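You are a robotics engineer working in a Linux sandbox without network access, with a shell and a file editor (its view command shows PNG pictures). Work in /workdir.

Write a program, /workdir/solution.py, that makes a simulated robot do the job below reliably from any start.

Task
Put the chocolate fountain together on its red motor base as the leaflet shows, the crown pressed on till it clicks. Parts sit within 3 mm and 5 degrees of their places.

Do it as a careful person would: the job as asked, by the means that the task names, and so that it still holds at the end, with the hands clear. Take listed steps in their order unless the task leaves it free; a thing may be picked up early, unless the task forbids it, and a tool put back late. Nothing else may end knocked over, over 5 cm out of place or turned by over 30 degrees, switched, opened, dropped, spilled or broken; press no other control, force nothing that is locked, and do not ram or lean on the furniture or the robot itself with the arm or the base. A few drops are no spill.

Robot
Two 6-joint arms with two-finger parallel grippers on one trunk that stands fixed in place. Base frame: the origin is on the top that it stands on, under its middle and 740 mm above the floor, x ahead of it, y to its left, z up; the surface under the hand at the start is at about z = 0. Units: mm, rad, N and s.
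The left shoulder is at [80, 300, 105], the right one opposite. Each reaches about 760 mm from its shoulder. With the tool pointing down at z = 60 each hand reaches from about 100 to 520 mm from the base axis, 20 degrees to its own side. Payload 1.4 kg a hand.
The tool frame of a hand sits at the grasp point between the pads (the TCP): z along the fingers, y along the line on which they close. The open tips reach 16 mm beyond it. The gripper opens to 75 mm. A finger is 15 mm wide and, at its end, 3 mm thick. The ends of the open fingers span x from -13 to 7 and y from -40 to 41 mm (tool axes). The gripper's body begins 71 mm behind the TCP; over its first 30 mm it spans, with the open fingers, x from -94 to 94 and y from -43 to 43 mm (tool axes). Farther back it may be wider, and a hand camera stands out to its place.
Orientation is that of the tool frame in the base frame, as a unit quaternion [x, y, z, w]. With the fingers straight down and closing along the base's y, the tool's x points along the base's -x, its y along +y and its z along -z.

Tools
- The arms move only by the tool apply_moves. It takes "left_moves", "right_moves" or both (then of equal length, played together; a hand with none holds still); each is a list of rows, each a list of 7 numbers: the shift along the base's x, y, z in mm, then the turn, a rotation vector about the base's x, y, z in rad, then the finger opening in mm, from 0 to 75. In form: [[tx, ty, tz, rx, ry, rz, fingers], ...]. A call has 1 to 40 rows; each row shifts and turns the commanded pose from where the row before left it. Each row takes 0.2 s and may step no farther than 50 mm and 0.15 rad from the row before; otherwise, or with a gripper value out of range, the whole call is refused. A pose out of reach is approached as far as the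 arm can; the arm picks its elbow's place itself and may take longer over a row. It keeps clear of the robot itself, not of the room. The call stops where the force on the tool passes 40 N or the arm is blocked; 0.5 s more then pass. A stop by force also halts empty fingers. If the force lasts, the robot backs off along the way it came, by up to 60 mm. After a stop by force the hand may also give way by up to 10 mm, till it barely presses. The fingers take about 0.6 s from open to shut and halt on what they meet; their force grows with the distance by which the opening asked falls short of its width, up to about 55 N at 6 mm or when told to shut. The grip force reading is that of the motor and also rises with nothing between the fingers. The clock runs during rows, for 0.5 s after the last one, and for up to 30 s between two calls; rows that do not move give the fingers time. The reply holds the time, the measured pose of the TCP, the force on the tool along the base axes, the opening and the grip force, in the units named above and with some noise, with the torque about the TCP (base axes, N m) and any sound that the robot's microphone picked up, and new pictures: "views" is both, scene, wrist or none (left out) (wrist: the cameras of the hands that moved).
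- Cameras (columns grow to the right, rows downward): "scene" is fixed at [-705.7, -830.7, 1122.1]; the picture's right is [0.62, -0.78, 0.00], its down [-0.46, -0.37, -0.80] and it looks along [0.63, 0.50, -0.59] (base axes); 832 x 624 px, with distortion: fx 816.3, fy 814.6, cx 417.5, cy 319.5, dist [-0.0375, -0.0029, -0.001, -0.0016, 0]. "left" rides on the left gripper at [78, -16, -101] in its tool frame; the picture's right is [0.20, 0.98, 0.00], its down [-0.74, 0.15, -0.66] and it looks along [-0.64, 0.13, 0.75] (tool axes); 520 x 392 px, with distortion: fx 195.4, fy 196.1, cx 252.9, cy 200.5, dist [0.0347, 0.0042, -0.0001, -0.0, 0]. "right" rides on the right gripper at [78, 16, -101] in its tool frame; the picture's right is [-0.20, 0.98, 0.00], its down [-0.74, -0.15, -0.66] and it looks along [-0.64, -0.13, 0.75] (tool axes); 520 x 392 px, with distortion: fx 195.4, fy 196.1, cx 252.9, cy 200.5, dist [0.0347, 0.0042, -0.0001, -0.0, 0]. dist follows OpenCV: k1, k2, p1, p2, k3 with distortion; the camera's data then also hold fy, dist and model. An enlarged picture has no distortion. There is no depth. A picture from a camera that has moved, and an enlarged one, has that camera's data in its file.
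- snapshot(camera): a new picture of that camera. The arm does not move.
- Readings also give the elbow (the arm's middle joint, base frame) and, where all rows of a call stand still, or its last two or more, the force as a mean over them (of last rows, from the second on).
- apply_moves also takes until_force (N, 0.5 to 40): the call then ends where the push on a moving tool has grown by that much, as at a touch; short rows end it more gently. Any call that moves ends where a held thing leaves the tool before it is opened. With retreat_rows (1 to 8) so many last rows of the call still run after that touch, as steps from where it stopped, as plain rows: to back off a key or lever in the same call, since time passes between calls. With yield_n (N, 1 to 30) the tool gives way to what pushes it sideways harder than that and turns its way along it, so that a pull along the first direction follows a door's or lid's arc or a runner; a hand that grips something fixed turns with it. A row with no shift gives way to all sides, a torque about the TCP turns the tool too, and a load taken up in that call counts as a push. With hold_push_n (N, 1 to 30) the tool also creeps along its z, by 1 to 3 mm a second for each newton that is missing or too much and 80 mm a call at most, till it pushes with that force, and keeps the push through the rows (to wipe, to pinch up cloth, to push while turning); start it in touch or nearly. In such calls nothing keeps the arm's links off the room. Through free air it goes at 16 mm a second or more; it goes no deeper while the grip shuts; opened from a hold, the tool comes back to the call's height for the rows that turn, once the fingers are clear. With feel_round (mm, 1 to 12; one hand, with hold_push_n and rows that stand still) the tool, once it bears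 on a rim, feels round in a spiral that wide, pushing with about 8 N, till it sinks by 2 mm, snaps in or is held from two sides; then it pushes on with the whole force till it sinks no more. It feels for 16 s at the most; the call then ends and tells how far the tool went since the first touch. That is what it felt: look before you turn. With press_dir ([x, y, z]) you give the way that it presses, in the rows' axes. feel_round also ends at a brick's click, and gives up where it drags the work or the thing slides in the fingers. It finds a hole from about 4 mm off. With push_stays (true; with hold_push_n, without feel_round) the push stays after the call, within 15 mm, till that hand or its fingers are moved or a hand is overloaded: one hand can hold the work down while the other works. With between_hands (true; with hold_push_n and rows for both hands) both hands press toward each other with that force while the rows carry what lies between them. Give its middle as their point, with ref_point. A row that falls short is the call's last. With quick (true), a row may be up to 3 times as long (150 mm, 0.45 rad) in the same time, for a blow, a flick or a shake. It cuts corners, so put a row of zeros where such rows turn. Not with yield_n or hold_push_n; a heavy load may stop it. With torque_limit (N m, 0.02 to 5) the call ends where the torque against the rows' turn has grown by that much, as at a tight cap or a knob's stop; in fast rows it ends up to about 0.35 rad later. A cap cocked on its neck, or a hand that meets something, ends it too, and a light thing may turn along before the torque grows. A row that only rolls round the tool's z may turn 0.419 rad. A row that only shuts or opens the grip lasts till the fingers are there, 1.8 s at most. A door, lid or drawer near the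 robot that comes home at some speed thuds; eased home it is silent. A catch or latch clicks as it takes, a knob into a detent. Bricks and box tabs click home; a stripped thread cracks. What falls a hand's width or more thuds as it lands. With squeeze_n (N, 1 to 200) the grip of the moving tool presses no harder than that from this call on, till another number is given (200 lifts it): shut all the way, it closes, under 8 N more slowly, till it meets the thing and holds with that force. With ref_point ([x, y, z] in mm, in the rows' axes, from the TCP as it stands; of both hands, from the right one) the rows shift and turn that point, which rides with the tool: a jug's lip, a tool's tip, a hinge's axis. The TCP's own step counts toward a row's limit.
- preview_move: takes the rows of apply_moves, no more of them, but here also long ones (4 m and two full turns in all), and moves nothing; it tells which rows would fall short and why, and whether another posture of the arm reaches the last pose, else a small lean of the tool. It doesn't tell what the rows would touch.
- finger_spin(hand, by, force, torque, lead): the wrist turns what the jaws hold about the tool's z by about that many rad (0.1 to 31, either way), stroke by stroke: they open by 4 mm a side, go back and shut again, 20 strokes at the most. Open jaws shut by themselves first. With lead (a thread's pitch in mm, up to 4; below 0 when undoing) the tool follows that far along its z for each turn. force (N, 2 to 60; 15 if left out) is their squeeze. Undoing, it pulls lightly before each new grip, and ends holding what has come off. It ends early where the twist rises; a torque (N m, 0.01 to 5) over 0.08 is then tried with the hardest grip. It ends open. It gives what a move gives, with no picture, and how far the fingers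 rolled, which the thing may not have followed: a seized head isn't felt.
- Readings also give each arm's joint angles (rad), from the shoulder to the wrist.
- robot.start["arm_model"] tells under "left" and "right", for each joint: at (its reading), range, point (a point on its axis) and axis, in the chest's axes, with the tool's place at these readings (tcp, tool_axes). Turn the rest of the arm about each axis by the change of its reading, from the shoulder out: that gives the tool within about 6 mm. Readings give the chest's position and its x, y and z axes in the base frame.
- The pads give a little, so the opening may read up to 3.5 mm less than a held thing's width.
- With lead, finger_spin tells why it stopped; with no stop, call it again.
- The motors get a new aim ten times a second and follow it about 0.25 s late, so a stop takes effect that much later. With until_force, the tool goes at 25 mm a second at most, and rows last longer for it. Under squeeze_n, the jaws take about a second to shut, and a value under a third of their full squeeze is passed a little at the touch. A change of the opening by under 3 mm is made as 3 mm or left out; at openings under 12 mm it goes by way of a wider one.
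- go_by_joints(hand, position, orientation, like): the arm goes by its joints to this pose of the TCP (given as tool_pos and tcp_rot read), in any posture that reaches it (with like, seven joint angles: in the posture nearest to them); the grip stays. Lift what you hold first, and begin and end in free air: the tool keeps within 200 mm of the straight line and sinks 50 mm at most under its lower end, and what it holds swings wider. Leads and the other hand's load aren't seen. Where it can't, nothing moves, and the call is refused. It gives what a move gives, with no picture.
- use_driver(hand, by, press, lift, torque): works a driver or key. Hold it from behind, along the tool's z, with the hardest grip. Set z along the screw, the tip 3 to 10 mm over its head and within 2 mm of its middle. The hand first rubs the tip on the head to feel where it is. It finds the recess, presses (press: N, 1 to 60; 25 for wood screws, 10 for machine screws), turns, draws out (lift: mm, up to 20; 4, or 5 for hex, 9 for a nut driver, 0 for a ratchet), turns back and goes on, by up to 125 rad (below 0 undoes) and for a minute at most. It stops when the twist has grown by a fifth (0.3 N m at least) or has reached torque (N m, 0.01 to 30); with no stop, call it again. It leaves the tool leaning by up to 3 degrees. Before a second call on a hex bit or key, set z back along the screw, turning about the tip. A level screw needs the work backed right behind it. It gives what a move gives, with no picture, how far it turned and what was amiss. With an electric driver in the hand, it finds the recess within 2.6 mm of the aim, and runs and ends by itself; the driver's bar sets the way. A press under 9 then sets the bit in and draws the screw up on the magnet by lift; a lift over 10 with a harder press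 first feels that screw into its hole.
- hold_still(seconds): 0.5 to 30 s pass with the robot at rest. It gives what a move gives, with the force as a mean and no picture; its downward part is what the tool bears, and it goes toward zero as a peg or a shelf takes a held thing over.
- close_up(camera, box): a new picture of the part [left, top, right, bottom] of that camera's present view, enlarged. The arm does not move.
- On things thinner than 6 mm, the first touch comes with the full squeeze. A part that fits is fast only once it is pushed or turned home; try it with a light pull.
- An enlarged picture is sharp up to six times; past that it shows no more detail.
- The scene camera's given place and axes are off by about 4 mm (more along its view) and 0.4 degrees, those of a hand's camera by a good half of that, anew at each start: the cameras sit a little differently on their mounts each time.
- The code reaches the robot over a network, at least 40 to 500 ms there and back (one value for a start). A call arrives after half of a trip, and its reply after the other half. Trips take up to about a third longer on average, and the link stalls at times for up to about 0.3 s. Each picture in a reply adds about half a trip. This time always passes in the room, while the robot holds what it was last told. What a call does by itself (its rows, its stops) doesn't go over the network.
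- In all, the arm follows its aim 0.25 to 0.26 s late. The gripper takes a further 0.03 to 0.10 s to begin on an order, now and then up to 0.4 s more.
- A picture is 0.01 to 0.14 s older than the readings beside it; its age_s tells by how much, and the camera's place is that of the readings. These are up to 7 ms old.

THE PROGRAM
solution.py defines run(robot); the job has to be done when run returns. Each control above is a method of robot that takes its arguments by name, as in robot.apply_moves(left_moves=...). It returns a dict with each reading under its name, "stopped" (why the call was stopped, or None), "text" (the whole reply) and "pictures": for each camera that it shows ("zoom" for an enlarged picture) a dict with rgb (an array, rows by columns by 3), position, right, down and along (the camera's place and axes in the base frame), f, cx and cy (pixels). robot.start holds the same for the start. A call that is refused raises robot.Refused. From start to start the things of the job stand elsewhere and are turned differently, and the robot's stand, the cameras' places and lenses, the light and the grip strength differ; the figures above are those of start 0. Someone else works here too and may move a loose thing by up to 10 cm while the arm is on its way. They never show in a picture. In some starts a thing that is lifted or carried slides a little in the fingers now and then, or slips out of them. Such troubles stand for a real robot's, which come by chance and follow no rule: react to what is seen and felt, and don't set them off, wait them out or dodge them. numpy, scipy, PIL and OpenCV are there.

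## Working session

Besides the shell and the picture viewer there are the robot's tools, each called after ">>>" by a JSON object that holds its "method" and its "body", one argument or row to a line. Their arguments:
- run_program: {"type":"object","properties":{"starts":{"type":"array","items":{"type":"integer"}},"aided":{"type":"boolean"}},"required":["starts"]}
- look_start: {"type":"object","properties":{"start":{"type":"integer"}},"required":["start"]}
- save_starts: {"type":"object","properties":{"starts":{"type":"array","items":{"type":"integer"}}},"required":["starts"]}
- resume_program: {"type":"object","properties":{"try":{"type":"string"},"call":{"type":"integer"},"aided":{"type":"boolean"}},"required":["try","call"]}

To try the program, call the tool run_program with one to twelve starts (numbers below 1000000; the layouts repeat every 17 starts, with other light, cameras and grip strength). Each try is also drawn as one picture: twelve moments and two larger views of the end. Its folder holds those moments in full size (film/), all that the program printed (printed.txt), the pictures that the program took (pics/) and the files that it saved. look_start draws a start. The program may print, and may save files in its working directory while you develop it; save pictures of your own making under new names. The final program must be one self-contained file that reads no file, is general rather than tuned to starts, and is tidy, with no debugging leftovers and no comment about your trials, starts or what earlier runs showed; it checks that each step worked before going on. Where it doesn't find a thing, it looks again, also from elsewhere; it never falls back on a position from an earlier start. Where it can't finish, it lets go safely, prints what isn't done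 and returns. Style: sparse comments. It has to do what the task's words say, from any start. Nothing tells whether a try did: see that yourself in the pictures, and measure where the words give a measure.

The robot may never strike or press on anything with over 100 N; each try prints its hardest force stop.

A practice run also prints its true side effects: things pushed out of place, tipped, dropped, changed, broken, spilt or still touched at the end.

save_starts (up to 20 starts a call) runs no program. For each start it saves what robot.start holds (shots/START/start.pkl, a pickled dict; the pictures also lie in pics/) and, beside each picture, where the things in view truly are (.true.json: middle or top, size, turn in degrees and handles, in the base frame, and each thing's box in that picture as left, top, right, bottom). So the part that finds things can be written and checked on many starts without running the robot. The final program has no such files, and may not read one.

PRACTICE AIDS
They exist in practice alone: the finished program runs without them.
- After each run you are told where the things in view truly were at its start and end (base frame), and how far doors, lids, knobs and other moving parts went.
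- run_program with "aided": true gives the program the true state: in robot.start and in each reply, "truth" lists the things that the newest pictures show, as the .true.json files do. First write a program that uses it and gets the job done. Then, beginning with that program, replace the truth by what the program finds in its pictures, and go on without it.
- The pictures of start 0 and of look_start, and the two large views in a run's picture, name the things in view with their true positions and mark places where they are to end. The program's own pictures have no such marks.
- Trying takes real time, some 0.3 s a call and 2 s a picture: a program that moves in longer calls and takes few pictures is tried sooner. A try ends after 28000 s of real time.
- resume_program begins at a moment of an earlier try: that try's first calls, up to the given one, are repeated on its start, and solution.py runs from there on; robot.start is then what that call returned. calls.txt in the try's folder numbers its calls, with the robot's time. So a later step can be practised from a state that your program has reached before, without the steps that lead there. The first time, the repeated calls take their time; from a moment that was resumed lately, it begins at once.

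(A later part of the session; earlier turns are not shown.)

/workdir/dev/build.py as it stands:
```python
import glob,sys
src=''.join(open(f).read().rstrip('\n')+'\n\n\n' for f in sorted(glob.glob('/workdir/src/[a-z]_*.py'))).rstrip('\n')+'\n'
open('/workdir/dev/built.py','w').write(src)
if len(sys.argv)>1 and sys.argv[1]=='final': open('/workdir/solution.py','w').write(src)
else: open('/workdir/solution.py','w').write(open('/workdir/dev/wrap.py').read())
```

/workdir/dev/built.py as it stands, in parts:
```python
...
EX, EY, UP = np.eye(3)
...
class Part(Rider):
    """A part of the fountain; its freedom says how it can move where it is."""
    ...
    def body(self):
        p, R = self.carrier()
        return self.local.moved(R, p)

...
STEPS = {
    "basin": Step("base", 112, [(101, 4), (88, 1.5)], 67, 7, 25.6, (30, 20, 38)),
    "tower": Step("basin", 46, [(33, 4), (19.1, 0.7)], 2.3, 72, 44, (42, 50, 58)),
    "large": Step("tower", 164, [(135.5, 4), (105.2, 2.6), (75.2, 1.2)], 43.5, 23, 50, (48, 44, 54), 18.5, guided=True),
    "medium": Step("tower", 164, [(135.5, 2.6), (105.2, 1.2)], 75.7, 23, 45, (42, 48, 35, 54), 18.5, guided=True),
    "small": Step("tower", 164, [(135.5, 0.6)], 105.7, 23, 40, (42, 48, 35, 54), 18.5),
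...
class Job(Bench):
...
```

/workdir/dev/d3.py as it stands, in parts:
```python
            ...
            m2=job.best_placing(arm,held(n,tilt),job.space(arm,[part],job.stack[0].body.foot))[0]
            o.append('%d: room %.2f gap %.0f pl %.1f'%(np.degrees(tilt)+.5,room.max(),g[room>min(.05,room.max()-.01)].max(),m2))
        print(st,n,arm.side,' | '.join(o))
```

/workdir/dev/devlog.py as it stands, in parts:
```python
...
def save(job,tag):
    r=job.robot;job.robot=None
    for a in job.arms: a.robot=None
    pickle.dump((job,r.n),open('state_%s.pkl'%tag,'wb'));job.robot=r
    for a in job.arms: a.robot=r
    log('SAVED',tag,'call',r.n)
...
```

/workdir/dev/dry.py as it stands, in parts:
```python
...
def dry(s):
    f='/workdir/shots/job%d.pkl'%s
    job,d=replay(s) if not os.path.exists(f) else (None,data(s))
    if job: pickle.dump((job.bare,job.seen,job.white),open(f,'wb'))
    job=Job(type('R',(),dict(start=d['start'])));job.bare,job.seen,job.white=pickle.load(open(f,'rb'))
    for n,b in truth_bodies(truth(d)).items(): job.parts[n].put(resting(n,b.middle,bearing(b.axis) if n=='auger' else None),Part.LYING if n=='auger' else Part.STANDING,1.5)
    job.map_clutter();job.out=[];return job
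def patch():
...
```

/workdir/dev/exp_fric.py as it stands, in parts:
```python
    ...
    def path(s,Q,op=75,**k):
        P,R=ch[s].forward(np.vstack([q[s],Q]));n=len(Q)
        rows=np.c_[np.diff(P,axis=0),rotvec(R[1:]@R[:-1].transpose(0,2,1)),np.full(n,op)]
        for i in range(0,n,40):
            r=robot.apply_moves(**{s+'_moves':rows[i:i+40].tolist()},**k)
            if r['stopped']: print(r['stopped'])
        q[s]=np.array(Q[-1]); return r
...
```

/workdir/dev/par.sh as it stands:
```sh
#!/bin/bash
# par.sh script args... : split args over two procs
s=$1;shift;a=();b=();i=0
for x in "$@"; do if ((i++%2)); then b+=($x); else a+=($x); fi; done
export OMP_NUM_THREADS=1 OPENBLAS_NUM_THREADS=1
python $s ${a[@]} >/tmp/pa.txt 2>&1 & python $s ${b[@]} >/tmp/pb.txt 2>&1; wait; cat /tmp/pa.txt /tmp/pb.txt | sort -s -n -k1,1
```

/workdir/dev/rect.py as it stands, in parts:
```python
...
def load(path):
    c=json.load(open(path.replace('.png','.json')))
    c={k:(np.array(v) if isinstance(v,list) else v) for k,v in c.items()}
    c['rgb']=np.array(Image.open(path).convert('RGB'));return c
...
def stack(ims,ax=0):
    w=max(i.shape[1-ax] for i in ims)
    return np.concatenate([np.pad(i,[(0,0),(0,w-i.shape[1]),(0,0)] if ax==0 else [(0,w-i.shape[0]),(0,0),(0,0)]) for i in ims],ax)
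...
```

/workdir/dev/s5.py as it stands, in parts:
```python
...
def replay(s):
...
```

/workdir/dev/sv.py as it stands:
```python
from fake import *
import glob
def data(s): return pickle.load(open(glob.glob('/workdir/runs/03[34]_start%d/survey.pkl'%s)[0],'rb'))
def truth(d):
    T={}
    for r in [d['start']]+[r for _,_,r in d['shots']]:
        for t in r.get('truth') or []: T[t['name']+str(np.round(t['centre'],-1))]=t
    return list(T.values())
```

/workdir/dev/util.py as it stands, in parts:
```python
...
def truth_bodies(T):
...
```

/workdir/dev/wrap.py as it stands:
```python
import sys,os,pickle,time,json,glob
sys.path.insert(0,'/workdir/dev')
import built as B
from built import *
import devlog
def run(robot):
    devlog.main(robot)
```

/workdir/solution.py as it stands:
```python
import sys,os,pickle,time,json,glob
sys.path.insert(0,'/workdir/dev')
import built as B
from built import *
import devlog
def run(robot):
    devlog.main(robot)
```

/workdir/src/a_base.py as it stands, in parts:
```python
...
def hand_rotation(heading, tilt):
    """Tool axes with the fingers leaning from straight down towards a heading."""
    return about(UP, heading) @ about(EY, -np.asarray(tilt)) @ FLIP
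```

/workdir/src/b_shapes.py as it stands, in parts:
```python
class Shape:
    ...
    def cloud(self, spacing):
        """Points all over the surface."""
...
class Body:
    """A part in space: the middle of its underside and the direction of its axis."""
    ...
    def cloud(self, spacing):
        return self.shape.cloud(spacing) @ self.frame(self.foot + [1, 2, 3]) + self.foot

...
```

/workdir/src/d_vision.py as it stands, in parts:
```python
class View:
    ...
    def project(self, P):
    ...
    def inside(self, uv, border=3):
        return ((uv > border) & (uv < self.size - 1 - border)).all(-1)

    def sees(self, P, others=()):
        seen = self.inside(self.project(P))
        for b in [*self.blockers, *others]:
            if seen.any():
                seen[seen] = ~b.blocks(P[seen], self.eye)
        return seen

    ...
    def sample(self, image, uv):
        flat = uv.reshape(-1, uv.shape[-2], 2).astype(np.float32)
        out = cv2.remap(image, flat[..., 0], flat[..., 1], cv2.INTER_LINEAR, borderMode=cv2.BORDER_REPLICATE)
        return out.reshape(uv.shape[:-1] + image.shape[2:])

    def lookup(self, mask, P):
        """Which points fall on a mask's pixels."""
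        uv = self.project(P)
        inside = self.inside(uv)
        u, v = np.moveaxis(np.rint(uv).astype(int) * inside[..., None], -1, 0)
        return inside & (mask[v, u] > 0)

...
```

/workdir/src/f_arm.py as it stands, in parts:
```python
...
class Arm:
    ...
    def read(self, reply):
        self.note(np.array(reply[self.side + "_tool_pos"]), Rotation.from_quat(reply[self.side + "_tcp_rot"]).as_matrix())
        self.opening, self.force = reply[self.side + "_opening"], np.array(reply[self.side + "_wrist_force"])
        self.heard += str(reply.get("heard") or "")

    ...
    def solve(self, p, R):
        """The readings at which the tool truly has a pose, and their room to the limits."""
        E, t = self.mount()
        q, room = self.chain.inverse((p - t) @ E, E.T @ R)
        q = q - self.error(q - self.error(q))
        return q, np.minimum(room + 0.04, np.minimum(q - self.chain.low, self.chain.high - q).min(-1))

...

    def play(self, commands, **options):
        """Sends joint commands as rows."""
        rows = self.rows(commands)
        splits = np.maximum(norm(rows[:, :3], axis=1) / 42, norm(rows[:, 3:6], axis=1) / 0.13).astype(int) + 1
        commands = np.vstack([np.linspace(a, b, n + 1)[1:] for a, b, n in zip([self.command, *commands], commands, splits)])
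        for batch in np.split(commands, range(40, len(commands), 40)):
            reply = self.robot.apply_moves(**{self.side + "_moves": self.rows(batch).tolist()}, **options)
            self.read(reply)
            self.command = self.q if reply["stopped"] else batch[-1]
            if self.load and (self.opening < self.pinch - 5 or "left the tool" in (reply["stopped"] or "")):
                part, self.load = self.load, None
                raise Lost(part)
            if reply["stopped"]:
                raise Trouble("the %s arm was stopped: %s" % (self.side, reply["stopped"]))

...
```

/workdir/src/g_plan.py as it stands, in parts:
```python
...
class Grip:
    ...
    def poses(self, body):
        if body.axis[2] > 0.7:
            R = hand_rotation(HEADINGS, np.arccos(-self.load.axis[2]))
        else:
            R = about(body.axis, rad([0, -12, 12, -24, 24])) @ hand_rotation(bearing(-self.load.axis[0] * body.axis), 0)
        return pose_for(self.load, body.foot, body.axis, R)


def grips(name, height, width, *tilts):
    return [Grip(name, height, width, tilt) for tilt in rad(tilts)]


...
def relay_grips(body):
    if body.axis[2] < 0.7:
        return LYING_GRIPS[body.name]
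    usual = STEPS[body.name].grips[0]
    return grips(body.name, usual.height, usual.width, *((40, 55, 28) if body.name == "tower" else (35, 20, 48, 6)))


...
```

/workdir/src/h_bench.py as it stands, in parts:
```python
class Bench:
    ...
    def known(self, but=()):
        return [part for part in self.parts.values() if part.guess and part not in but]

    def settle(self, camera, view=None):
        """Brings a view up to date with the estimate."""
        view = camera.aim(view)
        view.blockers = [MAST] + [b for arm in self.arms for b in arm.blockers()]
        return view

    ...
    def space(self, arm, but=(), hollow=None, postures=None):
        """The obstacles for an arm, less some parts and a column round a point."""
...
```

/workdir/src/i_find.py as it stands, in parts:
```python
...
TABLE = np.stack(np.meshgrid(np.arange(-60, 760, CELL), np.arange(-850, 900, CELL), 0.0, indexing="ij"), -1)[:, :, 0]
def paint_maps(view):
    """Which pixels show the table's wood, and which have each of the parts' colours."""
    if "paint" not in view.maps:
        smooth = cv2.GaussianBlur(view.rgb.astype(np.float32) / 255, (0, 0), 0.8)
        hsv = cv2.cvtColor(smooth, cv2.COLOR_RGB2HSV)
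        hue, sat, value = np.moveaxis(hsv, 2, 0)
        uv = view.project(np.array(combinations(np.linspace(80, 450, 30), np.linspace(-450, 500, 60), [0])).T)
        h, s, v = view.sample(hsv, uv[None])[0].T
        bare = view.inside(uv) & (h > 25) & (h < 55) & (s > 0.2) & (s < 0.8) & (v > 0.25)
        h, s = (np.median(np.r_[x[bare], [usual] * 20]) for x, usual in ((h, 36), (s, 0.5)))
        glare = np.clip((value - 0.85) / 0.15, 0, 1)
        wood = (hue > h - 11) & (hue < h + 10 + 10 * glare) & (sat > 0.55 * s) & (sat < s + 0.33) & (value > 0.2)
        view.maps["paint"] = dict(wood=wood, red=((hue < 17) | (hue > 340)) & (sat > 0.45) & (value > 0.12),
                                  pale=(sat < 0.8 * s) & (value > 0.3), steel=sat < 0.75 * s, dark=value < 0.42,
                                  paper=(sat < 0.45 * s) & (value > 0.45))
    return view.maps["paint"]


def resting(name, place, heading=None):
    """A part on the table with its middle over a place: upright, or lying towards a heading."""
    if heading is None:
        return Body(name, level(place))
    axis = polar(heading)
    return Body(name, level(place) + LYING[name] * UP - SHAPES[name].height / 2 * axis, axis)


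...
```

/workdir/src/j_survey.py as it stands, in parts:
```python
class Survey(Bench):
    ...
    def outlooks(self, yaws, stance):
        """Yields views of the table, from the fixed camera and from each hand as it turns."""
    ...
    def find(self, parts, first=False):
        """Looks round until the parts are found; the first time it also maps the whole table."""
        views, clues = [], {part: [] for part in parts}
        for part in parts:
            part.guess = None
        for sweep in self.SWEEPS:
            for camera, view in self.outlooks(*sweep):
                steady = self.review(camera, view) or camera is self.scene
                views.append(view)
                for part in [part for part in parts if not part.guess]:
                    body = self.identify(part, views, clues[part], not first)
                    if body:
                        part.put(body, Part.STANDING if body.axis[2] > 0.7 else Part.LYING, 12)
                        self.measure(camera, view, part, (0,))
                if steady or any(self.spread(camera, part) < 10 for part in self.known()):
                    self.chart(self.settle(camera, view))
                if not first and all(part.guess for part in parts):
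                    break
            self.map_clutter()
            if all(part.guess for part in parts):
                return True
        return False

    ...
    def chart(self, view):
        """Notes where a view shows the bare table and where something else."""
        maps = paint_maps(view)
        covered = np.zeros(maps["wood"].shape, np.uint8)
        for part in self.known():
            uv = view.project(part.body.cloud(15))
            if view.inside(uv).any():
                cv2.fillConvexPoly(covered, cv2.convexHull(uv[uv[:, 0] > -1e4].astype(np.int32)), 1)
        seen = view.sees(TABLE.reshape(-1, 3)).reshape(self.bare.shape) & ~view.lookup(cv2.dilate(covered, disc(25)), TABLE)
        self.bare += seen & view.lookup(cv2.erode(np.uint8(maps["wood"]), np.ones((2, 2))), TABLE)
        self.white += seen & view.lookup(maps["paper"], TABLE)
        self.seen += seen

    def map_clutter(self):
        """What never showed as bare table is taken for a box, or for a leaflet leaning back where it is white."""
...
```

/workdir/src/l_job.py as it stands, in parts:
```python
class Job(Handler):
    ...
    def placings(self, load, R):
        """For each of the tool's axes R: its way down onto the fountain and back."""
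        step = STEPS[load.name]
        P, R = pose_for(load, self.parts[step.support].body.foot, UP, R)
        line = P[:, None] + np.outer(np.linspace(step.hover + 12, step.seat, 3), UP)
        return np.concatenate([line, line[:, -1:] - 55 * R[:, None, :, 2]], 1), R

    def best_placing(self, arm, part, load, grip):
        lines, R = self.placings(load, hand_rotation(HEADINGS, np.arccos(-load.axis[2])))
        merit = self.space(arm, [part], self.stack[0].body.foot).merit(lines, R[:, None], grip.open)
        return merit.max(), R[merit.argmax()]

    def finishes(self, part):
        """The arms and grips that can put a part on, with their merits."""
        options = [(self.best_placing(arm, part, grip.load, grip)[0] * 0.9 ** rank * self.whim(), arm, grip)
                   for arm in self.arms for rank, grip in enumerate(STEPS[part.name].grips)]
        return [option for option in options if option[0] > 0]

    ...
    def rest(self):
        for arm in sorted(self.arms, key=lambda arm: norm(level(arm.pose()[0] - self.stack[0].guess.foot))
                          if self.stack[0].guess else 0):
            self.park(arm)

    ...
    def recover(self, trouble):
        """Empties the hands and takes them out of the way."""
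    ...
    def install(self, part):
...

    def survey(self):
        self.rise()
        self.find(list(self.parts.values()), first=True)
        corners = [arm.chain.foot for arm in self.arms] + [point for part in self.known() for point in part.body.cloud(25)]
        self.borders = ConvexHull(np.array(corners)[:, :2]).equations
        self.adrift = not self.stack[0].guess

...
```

```bash
cd /workdir && cat > src/m_run.py <<'EOF'
def run(robot):
    job = Job(robot)
    try:
        job.survey()
        for name in STEPS:
            job.install(job.parts[name])
        print("The fountain is put together and its crown has clicked.")
    except (Trouble, robot.Refused) as trouble:
        job.give_up()
        left = [name for name in STEPS if job.parts[name] not in job.stack]
        print("Stopped, because %s. Not put on: %s." % (trouble, ", ".join(left) or "nothing"))
EOF
echo '{"wrap":["install","take","put_on","set_down","recover","search","find"]}' > dev/cfg.json; python dev/build.py
cat dev/s5.py | head -40
cat > dev/d4.py <<'EOF'
from dry import *
s=int(sys.argv[1]);name=sys.argv[2]
job=dry(s);patch();job.survey();job.rest()
for n in STEPS:
    if n==name: break
    job.install(job.parts[n])
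part=job.parts[name];print(part.body.foot,part.body.axis, job.stack[0].body.foot)
print('fin',[(round(m,2),a.side) for m,a,g in job.finishes(part)])
for arm in job.arms:
  sp=job.space(arm,[part])
  for g in relay_grips(part.body)+STEPS[name].grips:
    P,R=g.poses(part.body)
    line=np.concatenate([P[:, None] - job.APPROACH[:, None] * R[:, None, :, 2], P[:, None] + 50 * UP], 1)
    q,room=arm.solve(line,np.broadcast_to(R[:,None],line.shape+(3,)))
    gap=sp.gap(q,g.open).min(-1);room=room.min(-1)
    ok=room>0.05
    print(arm.side,np.round(np.degrees(np.arctan2(-g.load.axis[0],-g.load.axis[2]))),'room %.2f'%room.max(),'gap',gap[ok].max() if ok.any() else None)
im=np.clip(job.heights*255/280,0,255).astype(np.uint8);im=cv2.cvtColor(im,cv2.COLOR_GRAY2BGR)
for p in job.known():
    for x in p.body.cloud(8):
        i,j=int((x[0]+60)/5),int((x[1]+850)/5)
        if 0<=i<im.shape[0] and 0<=j<im.shape[1]: im[i,j]=(0,0,255)
cv2.imwrite('/workdir/pics/h%d.png'%s,cv2.resize(im[::-1,::-1],None,fx=2.5,fy=2.5,interpolation=0))
EOF
cd dev; (python d4.py 18 auger > /tmp/a.txt 2>&1 & python d4.py 27 crown >/tmp/b.txt 2>&1; wait; cat /tmp/a.txt /tmp/b.txt); cd ..; python -c "
import cv2,numpy as np
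cv2.imwrite('pics/a.png',np.vstack([cv2.imread('pics/h18.png'),cv2.imread('pics/h27.png')]))"
```

```text
from sv import *
def replay(s):
    d=data(s);job=Job(type('R',(),dict(start=d['start'])))
    def outlooks(yaws,stance):
        S=d['shots']
        if len(yaws)>3: return
        for k in (0,3,2,1,6,5,4):
            n,q,r=S[k]
            for a,x in zip(job.arms,q): a.note(*a.chain.forward(x))
            cam=job.scene if n=='scene' else job.arms[n=='right'].camera
            yield cam,job.settle(cam,cam.read(d['zoom']['pictures']['zoom'] if n=='scene' else r['pictures'][n]))
            job.hist.append(len(job.known()))
        for a in job.arms: a.note(*pose(d['start'],a.side))
        yield job.scene,job.settle(job.scene,job.scene.read(d['start']['pictures']['scene']))
        job.hist.append(len(job.known()))
    job.outlooks=outlooks;job.hist=[]
    _rev=job.review;job.rev=[]
    def rev(c,v): job.rev.append(_rev(c,v));return job.rev[-1]
    job.review=rev
    job.find(list(job.parts.values()),True)
    return job,d
if __name__=='__main__':
  for s in [int(a) for a in sys.argv[1:]]:
    t0=time.time();job,d=replay(s);T=truth_bodies(truth(d))
    print(s,job.hist,''.join(str(int(r)) for r in job.rev),' '.join('%s %s'%(n[:4],'%.0f%s'%(norm(p.body.middle-T[n].middle),'!'*int(p.body.axis@T[n].axis<.99)) if p.guess else 'NONE') for n,p in job.parts.items()),len(job.clutter),'%.0fs'%(time.time()-t0),flush=True)
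    im=np.dstack([job.heights*.9]*3).astype(np.uint8);im[(job.heights==0)&(job.bare>0)]=(0,70,0)
    px=lambda P:np.rint((P[:,1::-1]-[-850,-60])/5).astype(int)
    for t in truth(d):
        if t['name'] in NAMES: continue
        c=np.array(t['centre']);g=np.array([(1,1,0),(1,-1,0),(-1,-1,0),(-1,1,0)])*t['size']/2@about(UP,rad(t['yaw'])).T+c
        cv2.polylines(im,[px(g)],True,(255,0,0))
    for p in job.known():
        for u in px(p.body.cloud(8)): im[u[1],u[0]]=(0,160,255)
    Image.fromarray(im[::-1,::-1]).save('/workdir/pics/map%d.png'%s)
[434.02 747.72  11.3 ] [-0.59 -0.81  0.  ] [306. 423.   0.]
fin [(np.float64(0.66), 'left'), (np.float64(0.44), 'left'), (np.float64(0.61), 'left'), (np.float64(0.11), 'left')]
left 90.0 room -0.83 gap None
left -90.0 room -0.23 gap None
left 105.0 room -0.75 gap None
left -70.0 room 0.19 gap -2.3206944300358607
left 80.0 room -0.85 gap None
left 90.0 room -0.78 gap None
left 73.0 room -0.90 gap None
left 100.0 room -0.73 gap None
right 90.0 room -0.67 gap None
right -90.0 room -0.16 gap None
right 105.0 room -0.60 gap None
right -70.0 room -0.16 gap None
right 80.0 room -0.70 gap None
right 90.0 room -0.64 gap None
right 73.0 room -0.69 gap None
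right 100.0 room -0.59 gap None
[ 438. -179.    0.] [0. 0. 1.] [209. 227.   0.]
fin []
left 35.0 room -0.16 gap None
left 20.0 room -0.16 gap None
left 48.0 room 0.31 gap 17.76435485814724
left 6.0 room -0.16 gap None
left 42.0 room 0.19 gap 24.767514875099415
left 48.0 room 0.31 gap 17.76435485814724
left 35.0 room -0.16 gap None
right 35.0 room 0.72 gap 24.660006643520294
right 20.0 room 0.55 gap 24.04942020261364
right 48.0 room 0.77 gap 18.065440319225523
right 6.0 room 0.20 gap 23.04477697249778
right 42.0 room 0.78 gap 24.767514875099415
right 48.0 room 0.77 gap 18.065440319225523
right 35.0 room 0.72 gap 24.660006643520294
```

View /workdir/pics/a.png

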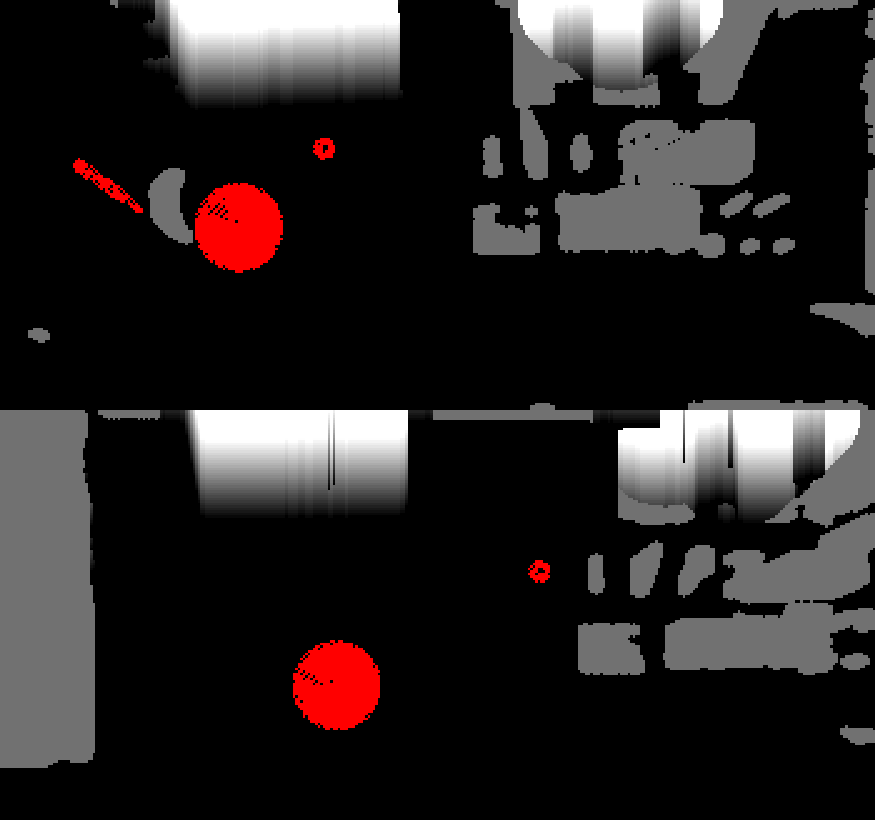

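```bash
cd /workdir && cat > dev/d5.py <<'EOF'
from dry import *
for s in range(17,34):
    T=truth_bodies(truth(data(s)));print(s,T['base'].foot[:2].round(),end='; ')
print()
job=dry(20);patch();job.survey();job.rest()
job.clutter=np.array([[2000,0,0.]])
base=job.parts['base']
for n in STEPS: job.parts[n].guess=None
def cover(name,tilts):
    part=job.parts[name];u=STEPS[name].grips[0];G=grips(name,u.height,u.width,*tilts)
    print(name,tilts)
    for x in (130,170,210,260,320,400,480):
        row=[]
        for y in (0,60,120,180,240,300,360,420,480,540):
            base.put(resting('base',[x,y,0]),Part.STANDING,1)
            row.append(' '.join(''.join('%d'%min(9,max(0,np.ceil(9*job.best_placing(a,part,g.load,g)[0]))) for g in G) for a in job.arms).replace('0','.'))
        print(x,'|'.join(row))
for n in STEPS:
    if n in sys.argv[1:]: cover(n,{'basin':(5,20,30,38),'auger':(73,80,90,100)}.get(n,(5,20,35,42,48,54)))
    job.parts[n].put(Body(n,STEPS[n].seat*UP),Part.SEATED,1,job.parts[STEPS[n].support])
EOF
cd dev; (python d5.py crown small > /tmp/a.txt 2>&1 & python d5.py basin auger large >/tmp/b.txt 2>&1; wait; cat /tmp/a.txt; tail -n +2 /tmp/b.txt)
```

```text
17 [421. 123.]; 18 [306. 423.]; 19 [387. 240.]; 20 [211.  12.]; 21 [275. 188.]; 22 [297. 206.]; 23 [320. 220.]; 24 [ 320. -100.]; 25 [379. 229.]; 26 [289. 127.]; 27 [209. 227.]; 28 [229. 237.]; 29 [320. 123.]; 30 [ 327. -187.]; 31 [239. 235.]; 32 [328. 142.]; 33 [ 231. -104.]; 
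small (5, 20, 35, 42, 48, 54)
130 ..9999 ..9999|..8998 ..9999|..452. ..5999|...... ....99|...... .....1|...... ......|...... ......|...... ......|..452. ......|..8998 ......
170 ..9999 ..9999|..8999 ..9999|..6864 ..3999|...... ....89|...... .....4|...... ......|...... ......|...... ......|..6864 ......|..8999 ......
210 ..9999 ..9999|..9999 ..9999|..7998 ...999|..452. ....69|...... ......|...... ......|...... ......|..452. ......|..7998 ......|..9999 ......
260 ..9999 ..9999|..9999 ..7999|..9999 ...699|..7987 ....39|..5763 ......|..563. ......|..5763 ......|..7987 ......|..9999 ......|..9999 ......
320 ..9999 ..9999|..9999 ...999|..9999 ....89|..9999 .....6|..9999 ......|..9999 ......|..9999 ......|..9999 ......|..9999 ......|..9999 ......
400 ...899 ...899|..6999 ....89|..9999 .....7|..9999 ......|..9999 ......|..9999 ......|..9999 ......|..9999 ......|..9999 ......|..6999 ......
480 ....49 ....49|....99 .....4|...799 ......|...999 ......|..5999 ......|..6999 ......|..5999 ......|...999 ......|...799 ......|....99 ......
crown (5, 20, 35, 42, 48, 54)
130 ..9999 ..9999|..7998 ..9999|...5.. ..3999|...... ....89|...... ......|...... ......|...... ......|...... ......|...5.. ......|..7998 ......
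170 ..9999 ..9999|..7999 ..9999|..4854 ...999|...... ....79|...... .....3|...... ......|...... ......|...... ......|..4854 ......|..7999 ......
210 ..9999 ..9999|..8999 ..8999|..6998 ...899|...4.. ....59|...... ......|...... ......|...... ......|...4.. ......|..6998 ......|..8999 ......
260 ..9999 ..9999|..9999 ..6999|..8999 ...499|..6987 .....9|..4753 ......|..362. ......|..4753 ......|..6987 ......|..8999 ......|..9999 ......
320 ..8999 ..8999|..9999 ...899|..9999 ....79|..8999 .....5|..8999 ......|..8999 ......|..8999 ......|..8999 ......|..9999 ......|..9999 ......
400 ...799 ...799|..5999 ....69|..8999 .....6|..9999 ......|..9999 ......|..9999 ......|..9999 ......|..9999 ......|..8999 ......|..5999 ......
480 .....9 .....9|....89 .....3|...699 ......|...999 ......|..3999 ......|..4999 ......|..3999 ......|...999 ......|...699 ......|....89 ......
basin (5, 20, 30, 38)
130 6877 6887|7877 3888|6776 .888|452. .187|.... ...1|.... ....|.... ....|453. ....|6776 ....|7877 ....
170 6888 6888|7877 3887|7876 .877|5753 ..87|331. ...7|11.. ....|33.. ....|5764 ....|7877 ....|7877 ....
210 5887 5877|7887 .887|7877 .888|6776 ..87|5763 ...6|5641 ....|5753 ....|6776 ....|7877 ....|7887 ....
260 4887 4877|6888 .888|7887 .677|7877 ..57|7776 ...3|7776 ....|7876 ....|7877 ....|7887 ....|6888 ....
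320 .888 .888|4887 .877|6877 ..87|7877 ...7|7877 ....|7887 ....|7887 ....|7877 ....|6877 ....|4887 ....
400 .887 .887|.877 ..77|.887 ...8|4888 ....|5888 ....|5888 ....|5888 ....|4888 ....|.887 ....|.877 ....
480 ..67 ..67|.388 ...7|.787 ....|.877 ....|.887 ....|.888 ....|.887 ....|.887 ....|.787 ....|.388 ....
large (5, 20, 35, 42, 48, 54)
130 ..9999 ..9999|..8998 ..9999|..4531 ..5999|...... ....99|...... ......|...... ......|...... ......|...... ......|..4442 ......|..8998 ......
170 ..9999 ..9999|..8999 ..9999|..6765 ..3999|...... ....89|...... .....3|...... ......|...... ......|...... ......|..6875 ......|..8998 ......
210 ..9999 ..9999|..9999 ..9999|..7997 ...999|..4531 ....69|...... ......|...... ......|...... ......|..4441 ......|..7998 ......|..9999 ......
260 ..9999 ..9999|..9999 ..7999|..9999 ...699|..7987 ....39|..5765 ......|..5652 ......|..5876 ......|..7987 ......|..9999 ......|..9999 ......
320 ..9999 ..9999|..9999 ...999|..9999 ....89|..9999 .....6|..9998 ......|..9999 ......|..9999 ......|..9999 ......|..9999 ......|..9999 ......
400 ...899 ...899|..6999 ....89|..9999 .....7|..9999 ......|..9999 ......|..9999 ......|..9999 ......|..9999 ......|..9999 ......|..6999 ......
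480 ....49 ....49|....99 .....4|...799 ......|...999 ......|..5999 ......|..6999 ......|..5999 ......|...999 ......|...799 ......|....99 ......
auger (73, 80, 90, 100)
130 9883 9883|642. 9994|.... 9995|.... 9995|.... 2565|.... ....|.... ....|.... ....|.... ....|643. ....
170 9983 9983|664. 9994|.... 9995|.... 9995|.... 3995|.... ..75|.... ....|.... ....|.... ....|663. ....
210 9993 9993|7772 9994|4... 9995|.... 9995|.... .995|.... ..95|.... ....|.... ....|4... ....|7772 ....
260 9994 9994|9983 9995|765. 9995|4... 8995|.... .795|.... ..75|.... ....|4... ....|765. ....|9983 ....
320 9995 9995|9994 9995|9983 9995|8762 4995|7651 ..95|764. ...5|765. ....|8762 ....|9983 ....|9994 ....
400 9995 9995|9995 9995|9994 5995|9994 .495|9994 ..55|9993 ....|9994 ....|9994 ....|9994 ....|9995 ....
480 8995 8995|9995 .995|9995 .395|9995 ..65|9995 ...2|9995 ....|9995 ....|9995 ....|9995 ....|9995 ....
```

```bash
cd /workdir && cat > dev/d6.py <<'EOF'
from dry import *
job=dry(27);patch();job.survey();job.rest()
job.clutter=np.array([[2000,0,0.]])
base=job.parts['base']
for n in STEPS:
    if n!='crown': job.parts[n].put(Body(n,STEPS[n].seat*UP),Part.SEATED,1,job.parts[STEPS[n].support])
part=job.parts['crown'];u=STEPS['crown'].grips[0]
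print(job.arms[0].chain.foot,job.arms[0].chain.low.round(2).tolist(),job.arms[0].chain.high.round(2).tolist())
np.set_printoptions(precision=2,suppress=True,linewidth=170)
for xy in ((209,227),(210,300),(170,260)):
  base.put(resting('base',[*xy,0]),Part.STANDING,1)
  for arm in job.arms:
    sp=job.space(arm,[part],base.body.foot)
    for t in (20,28,35,42,48,52):
        g=grips('crown',u.height,u.width,t)[0]
        lines,R=job.placings(g.load,hand_rotation(np.arange(72)*np.pi/36,rad(t)))
        q,room=arm.solve(lines,np.broadcast_to(R[:,None],lines.shape+(3,)))
        i=room[:,:3].min(1).argmax()
        if room[i,:3].min()>-0.1: print(xy,arm.side,t,i*5,room[i],sp.gap(q[i],g.open).round(),q[i,0])
EOF
cd dev; python d6.py
```

```text
[ 60. 300.  -0.] [-3.02, -1.54, -1.54, -3.11, -1.54, -2.06] [2.58, 2.06, 1.48, -0.03, 1.54, 2.06]
(209, 227) left 28 335 [-0.09  0.01  0.11 -0.11] [40. 40. 40. 40.] [-0.46 -0.43 -0.11  0.05  0.01  0.02]
(209, 227) left 35 335 [ 0.02  0.11  0.2  -0.02] [40. 40. 40. 40.] [-0.47 -0.55 -0.01 -0.05  0.02  0.03]
(209, 227) left 42 335 [ 0.12  0.14  0.14 -0.05] [40. 40. 40. 40.] [-0.48 -0.67  0.09 -0.16  0.03  0.03]
(209, 227) left 48 350 [ 0.1   0.1   0.1  -0.25] [40. 40. 40. 40.] [-0.86 -0.7   0.14 -0.15  0.49  0.5 ]
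(209, 227) left 52 315 [ 0.08  0.08  0.08 -0.5 ] [40. 40. 40. 40.] [ 0.11 -0.73  0.18 -0.13 -0.66 -0.66]
(209, 227) right 52 75 [0.01 0.16 0.26 0.3 ] [40. 40. 40. 40.] [ 1.29  0.61 -0.99 -0.52  0.01  0.01]
(210, 300) left 35 0 [-0.02  0.07  0.16 -0.06] [40. 40. 40. 40.] [ 0.   -0.59 -0.   -0.02 -0.    0.  ]
(210, 300) left 42 5 [ 0.06  0.06  0.06 -0.11] [40. 40. 40. 40.] [-0.12 -0.7   0.09 -0.11  0.14  0.15]
(210, 300) left 48 15 [ 0.02  0.02  0.02 -0.54] [40. 40. 40. 40.] [-0.49 -0.74  0.13 -0.08  0.53  0.56]
(210, 300) left 52 15 [-0.01 -0.01 -0.01 -0.81] [40. 40. 40. 29.] [-0.64 -0.78  0.17 -0.07  0.66  0.66]
(170, 260) left 35 340 [-0.1  -0.01 -0.   -0.16] [40. 40. 36. 37.] [-0.35 -0.67 -0.    0.06 -0.   -0.  ]
(170, 260) left 42 350 [-0.09 -0.08 -0.08 -0.89] [40. 40. 40. 15.] [-0.79 -0.75  0.06  0.05  0.39  0.48]
```

```bash
cd /workdir && python - <<'EOF'
import re
def sub(f,a,b):
    s=open(f).read();assert s.count(a)==1,(f,a,s.count(a));open(f,'w').write(s.replace(a,b))
sub('src/l_job.py','''        """For each of the tool's axes R: its way down onto the fountain and back."""''','''        """For each of the tool's axes R: its way down onto the fountain."""''')
sub('src/l_job.py','''        line = P[:, None] + np.outer(np.linspace(step.hover + 12, step.seat, 3), UP)
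        return np.concatenate([line, line[:, -1:] - 55 * R[:, None, :, 2]], 1), R
''','''        return P[:, None] + np.outer(np.linspace(step.hover + 12, step.seat, 4), UP), R
''')
sub('src/j_survey.py','''        for sweep in self.SWEEPS:
            for camera, view in self.outlooks(*sweep):
                steady =''','''        for sweep in self.SWEEPS:
            charts = []
            for camera, view in self.outlooks(*sweep):
                steady =''')
sub('src/j_survey.py','''                    self.chart(self.settle(camera, view))
''','''                    charts.append(self.settle(camera, view))
''')
sub('src/j_survey.py','''                    break
            self.map_clutter()
''','''                    break
            for view in charts:
                self.chart(view)
            self.map_clutter()
''')
sub('src/l_job.py','''    def survey(self):''','''    def give_up(self):
        for _ in range(3):
            try:
                return self.recover(None)
            except (Trouble, self.robot.Refused):
                pass

    def survey(self):''')
sub('src/f_arm.py','''**options)



    def push''','''**options)

    def push''')
EOF
python dev/build.py; rm shots/job*.pkl; time dev/par.sh dev/dry.py $(seq 17 33)
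```

```text
17 bas:l30(0.8)/270 tow:r50(1.0)/224 lar:l48(1.0)/270 med:l48(1.0)/270 sma:l42(0.8)/270 aug:l-90(0.5)> aug:l80(0.7)/225 cro:r35(0.9)> cro:l42(0.9)/270 11s
18 bas:l30(0.9)/270 tow:l42(0.7)/270 lar:l48(0.9)/400 med:l35(0.6)/400 sma:l42(1.0)/400 [no hand can get at the auger] Trouble('no hand can get at the auger') install>install>attempt>fetch>relay 4s
19 bas:l20(0.8)/270 tow:l42(1.0)/225 lar:l48(0.8)/269 med:l42(1.0)/269 sma:l42(0.9)/269 aug:l90(0.5)> aug:l90(0.8)/269 cro:l42(0.9)/269 7s
20 bas:l20(0.8)/269 tow:r42(1.0)/225 lar:l44(0.7)/225 med:r42(0.8)/225 sma:r42(1.0)/224 aug:l80(0.5)/225 cro:r42(0.9)/225 3s
21 bas:l30(0.9)/269 tow:r50(1.0)/225 lar:l48(1.0)/225 med:l48(1.0)/270 sma:r54(0.7)/- aug:l80(0.5)/225 cro:l42(0.9)/225 3s
22 bas:l30(0.8)/270 tow:l42(0.9)/225 lar:l48(0.9)/225 med:l42(1.0)/225 sma:l42(1.0)/270 aug:l90(0.4)/224 cro:l42(0.6)/225 4s
23 bas:l30(0.8)/269 tow:r58(0.9)/225 lar:r35(0.9)> lar:l48(0.8)/225 med:l42(1.0)/269 sma:l42(1.0)/269 aug:l80(0.5)/225 cro:l42(0.9)/225 5s
24 bas:r30(0.9)/270 tow:r42(0.9)/224 lar:r48(0.7)/225 med:l48(0.8)/224 sma:r42(1.0)/225 aug:l90(0.5)/225 cro:r20(0.2)> cro:r42(0.9)/225 6s
25 bas:l30(0.8)/270 tow:r58(0.9)/225 lar:l48(0.9)/270 med:l42(1.0)/270 sma:l42(1.0)/270 aug:l-90(0.5)> aug:l80(0.7)/224 cro:l42(0.8)/270 7s
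26 bas:l20(0.8)/269 tow:r42(1.0)/225 lar:l48(0.8)/225 med:l42(1.0)/225 sma:l42(1.0)/225 aug:l90(0.7)> aug:l90(0.8)/225 cro:r48(0.4)/225 8s
27 bas:l20(0.9)/270 tow:l42(1.0)/225 lar:r54(0.7)/- med:l42(1.0)/224 sma:l42(1.0)/224 aug:l90(0.7)> aug:r80(0.7)/- cro:l42(0.7)/225 6s
28 bas:l20(0.8)/270 tow:r50(1.0)/- lar:l44(0.7)/270 med:l42(1.0)/224 sma:r35(0.9)> sma:l42(1.0)/224 aug:l90(0.6)> aug:r90(0.7)/- cro:l42(0.6)/225 7s
29 bas:l20(0.8)/270 tow:r42(1.0)/270 lar:l48(0.8)/224 med:l42(0.9)/270 sma:l42(1.0)/270 aug:l90(0.4)/224 cro:l42(0.7)/270 3s
30 bas:r30(0.8)/270 tow:r42(1.0)/224 lar:l20(0.9)> lar:r48(1.0)/225 med:r20(0.9)> med:r42(1.0)/225 sma:r42(0.9)/225 aug:l90(0.5)/225 cro:r42(0.3)/224 10s
31 bas:l20(0.9)/270 tow:l42(0.8)/225 lar:l44(0.9)/270 med:l42(0.9)/225 sma:l42(1.0)/225 aug:l-70(0.7)> aug:r90(0.7)/- cro:l42(0.9)/225 6s
32 bas:l30(0.8)/270 tow:r42(1.0)/270 lar:l48(0.9)/225 med:l42(1.0)/270 sma:l42(1.0)/270 aug:l-90(0.5)> aug:l90(0.7)/225 cro:l42(0.8)/270 8s
33 bas:r30(0.9)/270 tow:r42(0.4)/224 lar:r6(0.5)> lar:l48(0.8)/225 med:r42(1.0)/225 sma:r42(0.8)/225 aug:l90(0.6)/224 cro:r42(0.7)/225 7s
real	4m28.570s
user	8m13.908s
sys	0m1.865s
```

```bash
cd /workdir/dev && python d4.py 18 auger | head -5; cd ..; python -c "
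import sys;sys.path.insert(0,'dev')
from sv import *
d=data(18)
for t in truth(d): print(t['name'],np.round(t['centre']),t['size'])
ims=[d['shots'][k][2]['pictures']['left']['rgb'] for k in (1,2,3)]
sc=cv2.resize(d['zoom']['pictures']['zoom']['rgb'],(520,392))
h=cv2.resize(cv2.imread('pics/h18.png')[...,::-1],(1040,487))
Image.fromarray(np.vstack([np.hstack(ims[:2]),np.hstack([ims[2],sc]),h])).save('pics/a.png')" | head -12
```

```text
[434.02 747.72  11.3 ] [-0.59 -0.81  0.  ] [306. 423.   0.]
fin [(np.float64(0.96), 'left'), (np.float64(0.86), 'left'), (np.float64(0.78), 'left'), (np.float64(0.29), 'left')]
left 90.0 room -0.83 gap None
left -90.0 room -0.23 gap None
left 105.0 room -0.75 gap None
fountain motor base [306. 423.  51.] [148.0, 148.0, 101.0]
fountain basin [188. 643.  19.] [170.0, 170.0, 37.0]
fountain tower [466. 373.  77.] [49.0, 49.0, 154.0]
large fountain tier [359. 217.  17.] [120.0, 120.0, 33.0]
medium fountain tier [ 90. 121.  17.] [98.0, 98.0, 33.0]
small fountain tier [338.  84.  17.] [76.0, 76.0, 33.0]
fountain auger [387. 683.  11.] [23.0, 22.0, 160.0]
fountain crown [464. 252.  10.] [40.0, 40.0, 20.0]
carbon cartridge [ 425. -260.   45.] [31.0, 79.0, 90.0]
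blue filter foam [ 425. -175.   45.] [39.0, 79.0, 90.0]
filter case [ 285. -340.   60.] [238.0, 90.0, 120.0]
filter lid [ 425. -455.   28.] [238.0, 90.0, 56.0]
```

View /workdir/pics/a.png

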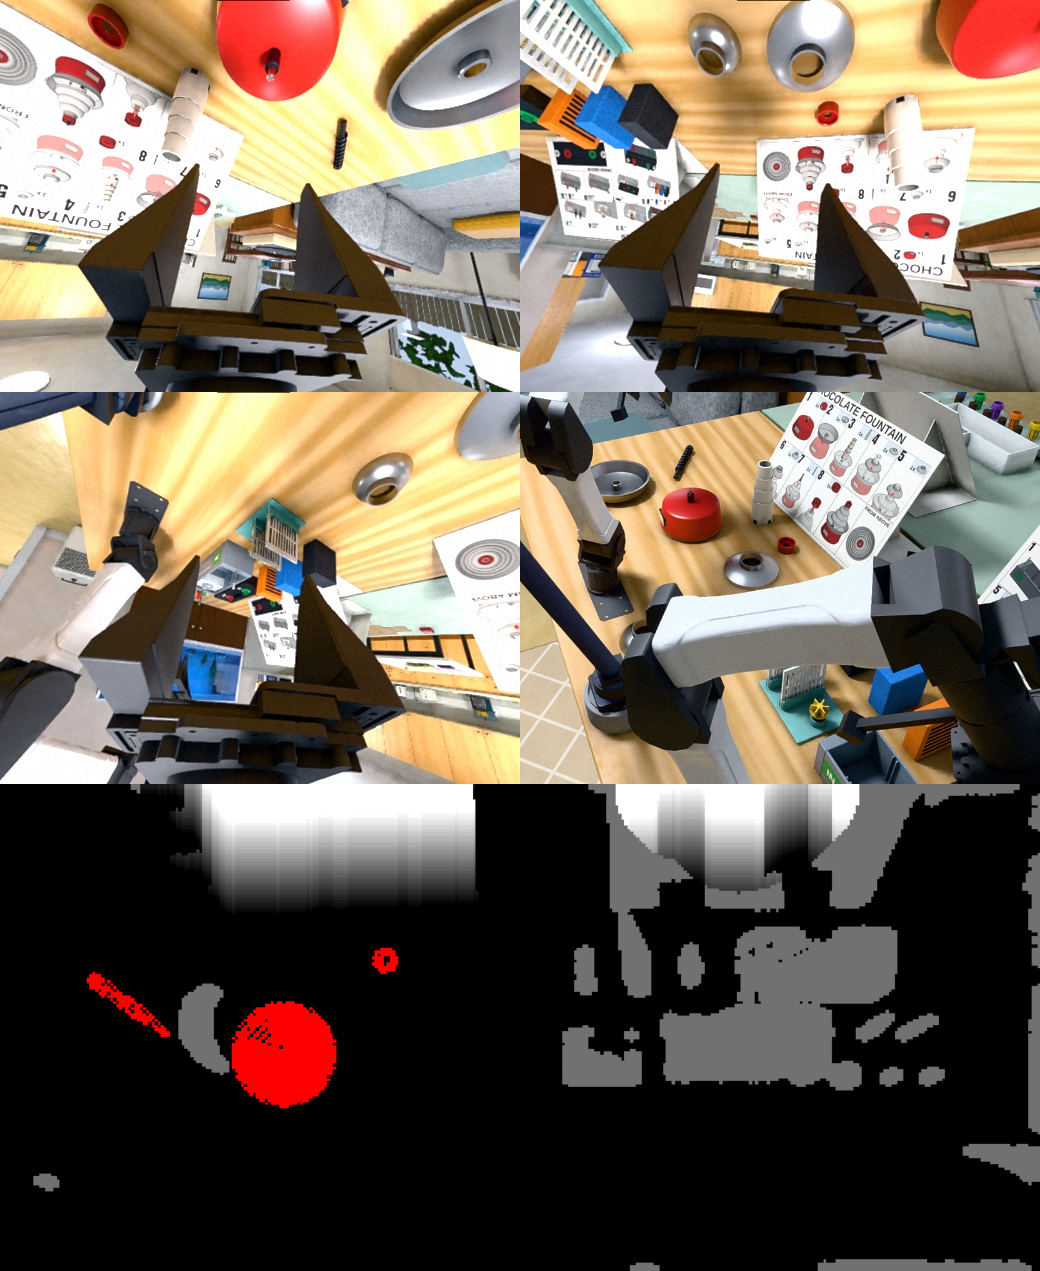

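```bash
cd /workdir/dev && cat > d7.py <<'EOF'
from s5 import *
_c=Job.chart
def c(self,view):
    P=np.array([[330,560,0.],[380,550,0],[290,540,0]]);uv=view.project(P)
    if view.inside(uv).any():
        hsv=cv2.cvtColor(cv2.GaussianBlur(view.rgb.astype(np.float32)/255,(0,0),.8),cv2.COLOR_RGB2HSV)
        print(uv.round().tolist(),view.sees(P),view.lookup(paint_maps(view)['wood'],P),view.sample(hsv,uv[None])[0].round(2).tolist())
    _c(self,view)
Job.chart=c
job,d=replay(18)
EOF
python d7.py
```

```text
[[250.0, 165.0], [281.0, 161.0], [230.0, 177.0]] [ True  True  True] [False False False] [[357.2900085449219, 0.550000011920929, 0.8999999761581421], [1.2000000476837158, 0.7900000214576721, 0.6200000047683716], [2.6700000762939453, 0.800000011920929, 0.8999999761581421]]
[[335.0, 89.0], [307.0, 104.0], [353.0, 61.0]] [ True  True  True] [False False False] [[60.04999923706055, 0.1599999964237213, 1.0], [59.959999084472656, 0.20000000298023224, 1.0], [59.93000030517578, 0.1599999964237213, 1.0]]
[[311.0, 204.0], [299.0, 207.0], [319.0, 200.0]] [False  True False] [False False False] [[3.140000104904175, 0.5799999833106995, 0.44999998807907104], [2.180000066757202, 0.8500000238418579, 0.7300000190734863], [29.600000381469727, 0.17000000178813934, 0.20999999344348907]]
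[[380.0, 265.0], [405.0, 262.0], [365.0, 274.0]] [ True  True  True] [False False False] [[348.2799987792969, 0.36000001430511475, 0.5400000214576721], [191.2899932861328, 0.7699999809265137, 0.5199999809265137], [3.2100000381469727, 0.8199999928474426, 0.6700000166893005]]
```

```bash
cd /workdir && cat > dev/ed.py <<'EOF'
def sub(f,a,b):
    f='/workdir/src/'+f if '/' not in f else f
    s=open(f).read();assert s.count(a)==1,(f,a,s.count(a));open(f,'w').write(s.replace(a,b))
EOF
cd dev && python - <<'EOF'
from ed import sub
sub('i_find.py','''paper=(sat < 0.45 * s) & (value > 0.45))''','''paper=(sat < 0.45 * s) & (value > 0.45),
                                  sheen=~wood & (value > 0.97) & (hue > 40) & (hue < 63) & (sat > 0.08))''')
sub('j_survey.py','''        covered = np.zeros(maps["wood"].shape, np.uint8)
''','''        covered = np.zeros(maps["wood"].shape, np.uint8)
''')
sub('j_survey.py','''        self.bare += seen &''','''        seen &= ~view.lookup(maps["sheen"], TABLE)
        self.bare += seen &''')
EOF
cd ..; python dev/build.py; rm shots/job18.pkl; python dev/dry.py 18
```

```text
18 bas:l30(0.9)/270 tow:l42(0.7)/270 lar:l48(0.9)/400 med:l35(0.6)/400 sma:l42(1.0)/400 aug:l-70(0.5)> aug:l80(0.7)/400 cro:l42(0.9)/480 6s
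```

>>> {"method": "run_program", "body": {
  "starts": [5,3],
  "aided": true
}}

```text
start 5: the program ran to its end; ended at 715 s after 530 calls; force stops 0; side effects: none; picture: runs/035_start5/film.png
truly, at the start (base frame, mm): fountain motor base middle [297.0, 206.0, 51.0], turned -19.0 degrees; fountain basin middle [306.0, 479.0, 19.0], turned -27.0 degrees; fountain tower middle [422.0, 65.0, 77.0], turned 73.0 degrees; large fountain tier middle [234.0, 14.0, 17.0], turned 58.0 degrees; medium fountain tier middle [200.0, -166.0, 17.0], turned 164.0 degrees; small fountain tier middle [487.0, -64.0, 17.0], turned -21.0 degrees; fountain auger middle [464.0, 394.0, 11.0], turned -11.0 degrees; fountain crown middle [477.0, 146.0, 10.0], turned 0.0 degrees; black filter foam middle [425.0, -285.0, 45.0], turned -90.0 degrees; blue filter foam middle [425.0, -375.0, 45.0], turned -90.0 degrees; filter grid middle [285.0, -311.0, 50.0], turned -90.0 degrees; filter grid middle [285.0, -266.0, 50.0], turned -90.0 degrees; filter impeller middle [285.0, -359.0, 27.0], turned -90.0 degrees; drip stand middle [285.0, -315.0, 13.0], turned -90.0 degrees; carbon cartridge middle [425.0, -460.0, 45.0], turned -90.0 degrees; chocolate fountain leaflet middle [633.0, 261.0, 133.0], turned -90.0 degrees
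truly, at the end (base frame, mm): fountain motor base middle [297.0, 206.0, 51.0], turned -19.0 degrees; fountain basin middle [298.0, 206.0, 85.0], turned -87.0 degrees; fountain tower middle [298.0, 207.0, 146.0], turned 93.0 degrees; large fountain tier middle [299.0, 207.0, 130.0], turned 88.0 degrees; medium fountain tier middle [299.0, 207.0, 162.0], turned -149.0 degrees; small fountain tier middle [297.0, 207.0, 192.0], turned -1.0 degrees; fountain auger middle [296.0, 206.0, 168.0], turned -19.0 degrees; fountain crown middle [298.0, 207.0, 224.0], turned 61.0 degrees; filter case middle [285.0, -540.0, 60.0], turned -90.0 degrees; filter impeller middle [285.0, -359.0, 27.0], turned -90.0 degrees; filter grid middle [285.0, -311.0, 50.0], turned -90.0 degrees; carbon cartridge middle [425.0, -460.0, 45.0], turned -90.0 degrees; blue filter foam middle [425.0, -375.0, 45.0], turned -90.0 degrees; filter grid middle [285.0, -266.0, 50.0], turned -90.0 degrees; drip stand middle [285.0, -315.0, 13.0], turned -90.0 degrees; black filter foam middle [425.0, -285.0, 45.0], turned -90.0 degrees
DONE

start 3: the program ran to its end; ended at 1667 s after 615 calls; force stops 0; side effects: none; picture: runs/035_start3/film.png
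truly, at the start (base frame, mm): fountain motor base middle [211.0, 12.0, 51.0], turned 1.0 degrees; fountain basin middle [227.0, 270.0, 19.0], turned -90.0 degrees; fountain tower middle [413.0, -91.0, 77.0], turned -48.0 degrees; large fountain tier middle [159.0, -162.0, 17.0], turned -151.0 degrees; medium fountain tier middle [291.0, -350.0, 17.0], turned 37.0 degrees; small fountain tier middle [507.0, -297.0, 17.0], turned -107.0 degrees; fountain auger middle [441.0, 290.0, 11.0], turned -11.0 degrees; fountain crown middle [408.0, -361.0, 10.0], turned -14.0 degrees; black filter foam middle [425.0, -485.0, 45.0], turned -90.0 degrees; filter grid middle [285.0, -466.0, 50.0], turned -90.0 degrees; filter grid middle [285.0, -511.0, 50.0], turned -90.0 degrees; drip stand middle [285.0, -515.0, 13.0], turned -90.0 degrees; blue filter foam middle [425.0, -575.0, 45.0], turned -90.0 degrees; filter impeller middle [285.0, -559.0, 27.0], turned -90.0 degrees; chocolate fountain leaflet middle [622.0, 50.0, 133.0], turned -86.0 degrees; carbon cartridge middle [425.0, -660.0, 45.0], turned -90.0 degrees
truly, at the end (base frame, mm): fountain motor base middle [211.0, 12.0, 51.0], turned 1.0 degrees; fountain basin middle [211.0, 12.0, 85.0], turned -175.0 degrees; fountain tower middle [413.0, -91.0, 77.0], turned -48.0 degrees; large fountain tier middle [159.0, -162.0, 17.0], turned -151.0 degrees; medium fountain tier middle [291.0, -350.0, 17.0], turned 37.0 degrees; small fountain tier middle [507.0, -297.0, 17.0], turned -107.0 degrees; fountain auger middle [441.0, 290.0, 11.0], turned -11.0 degrees; fountain crown middle [408.0, -361.0, 10.0], turned -14.0 degrees; filter grid middle [285.0, -466.0, 50.0], turned -90.0 degrees; filter grid middle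 [285.0, -511.0, 50.0], turned -90.0 degrees; filter impeller middle [285.0, -559.0, 27.0], turned -90.0 degrees; drip stand middle [285.0, -515.0, 13.0], turned -90.0 degrees; black filter foam middle [425.0, -485.0, 45.0], turned -90.0 degrees; blue filter foam middle [425.0, -575.0, 45.0], turned -90.0 degrees; carbon cartridge middle [425.0, -660.0, 45.0], turned -90.0 degrees; filter case middle [285.0, -740.0, 60.0], turned -90.0 degrees
FAILED Trouble('the basin is nowhere to be seen')
```

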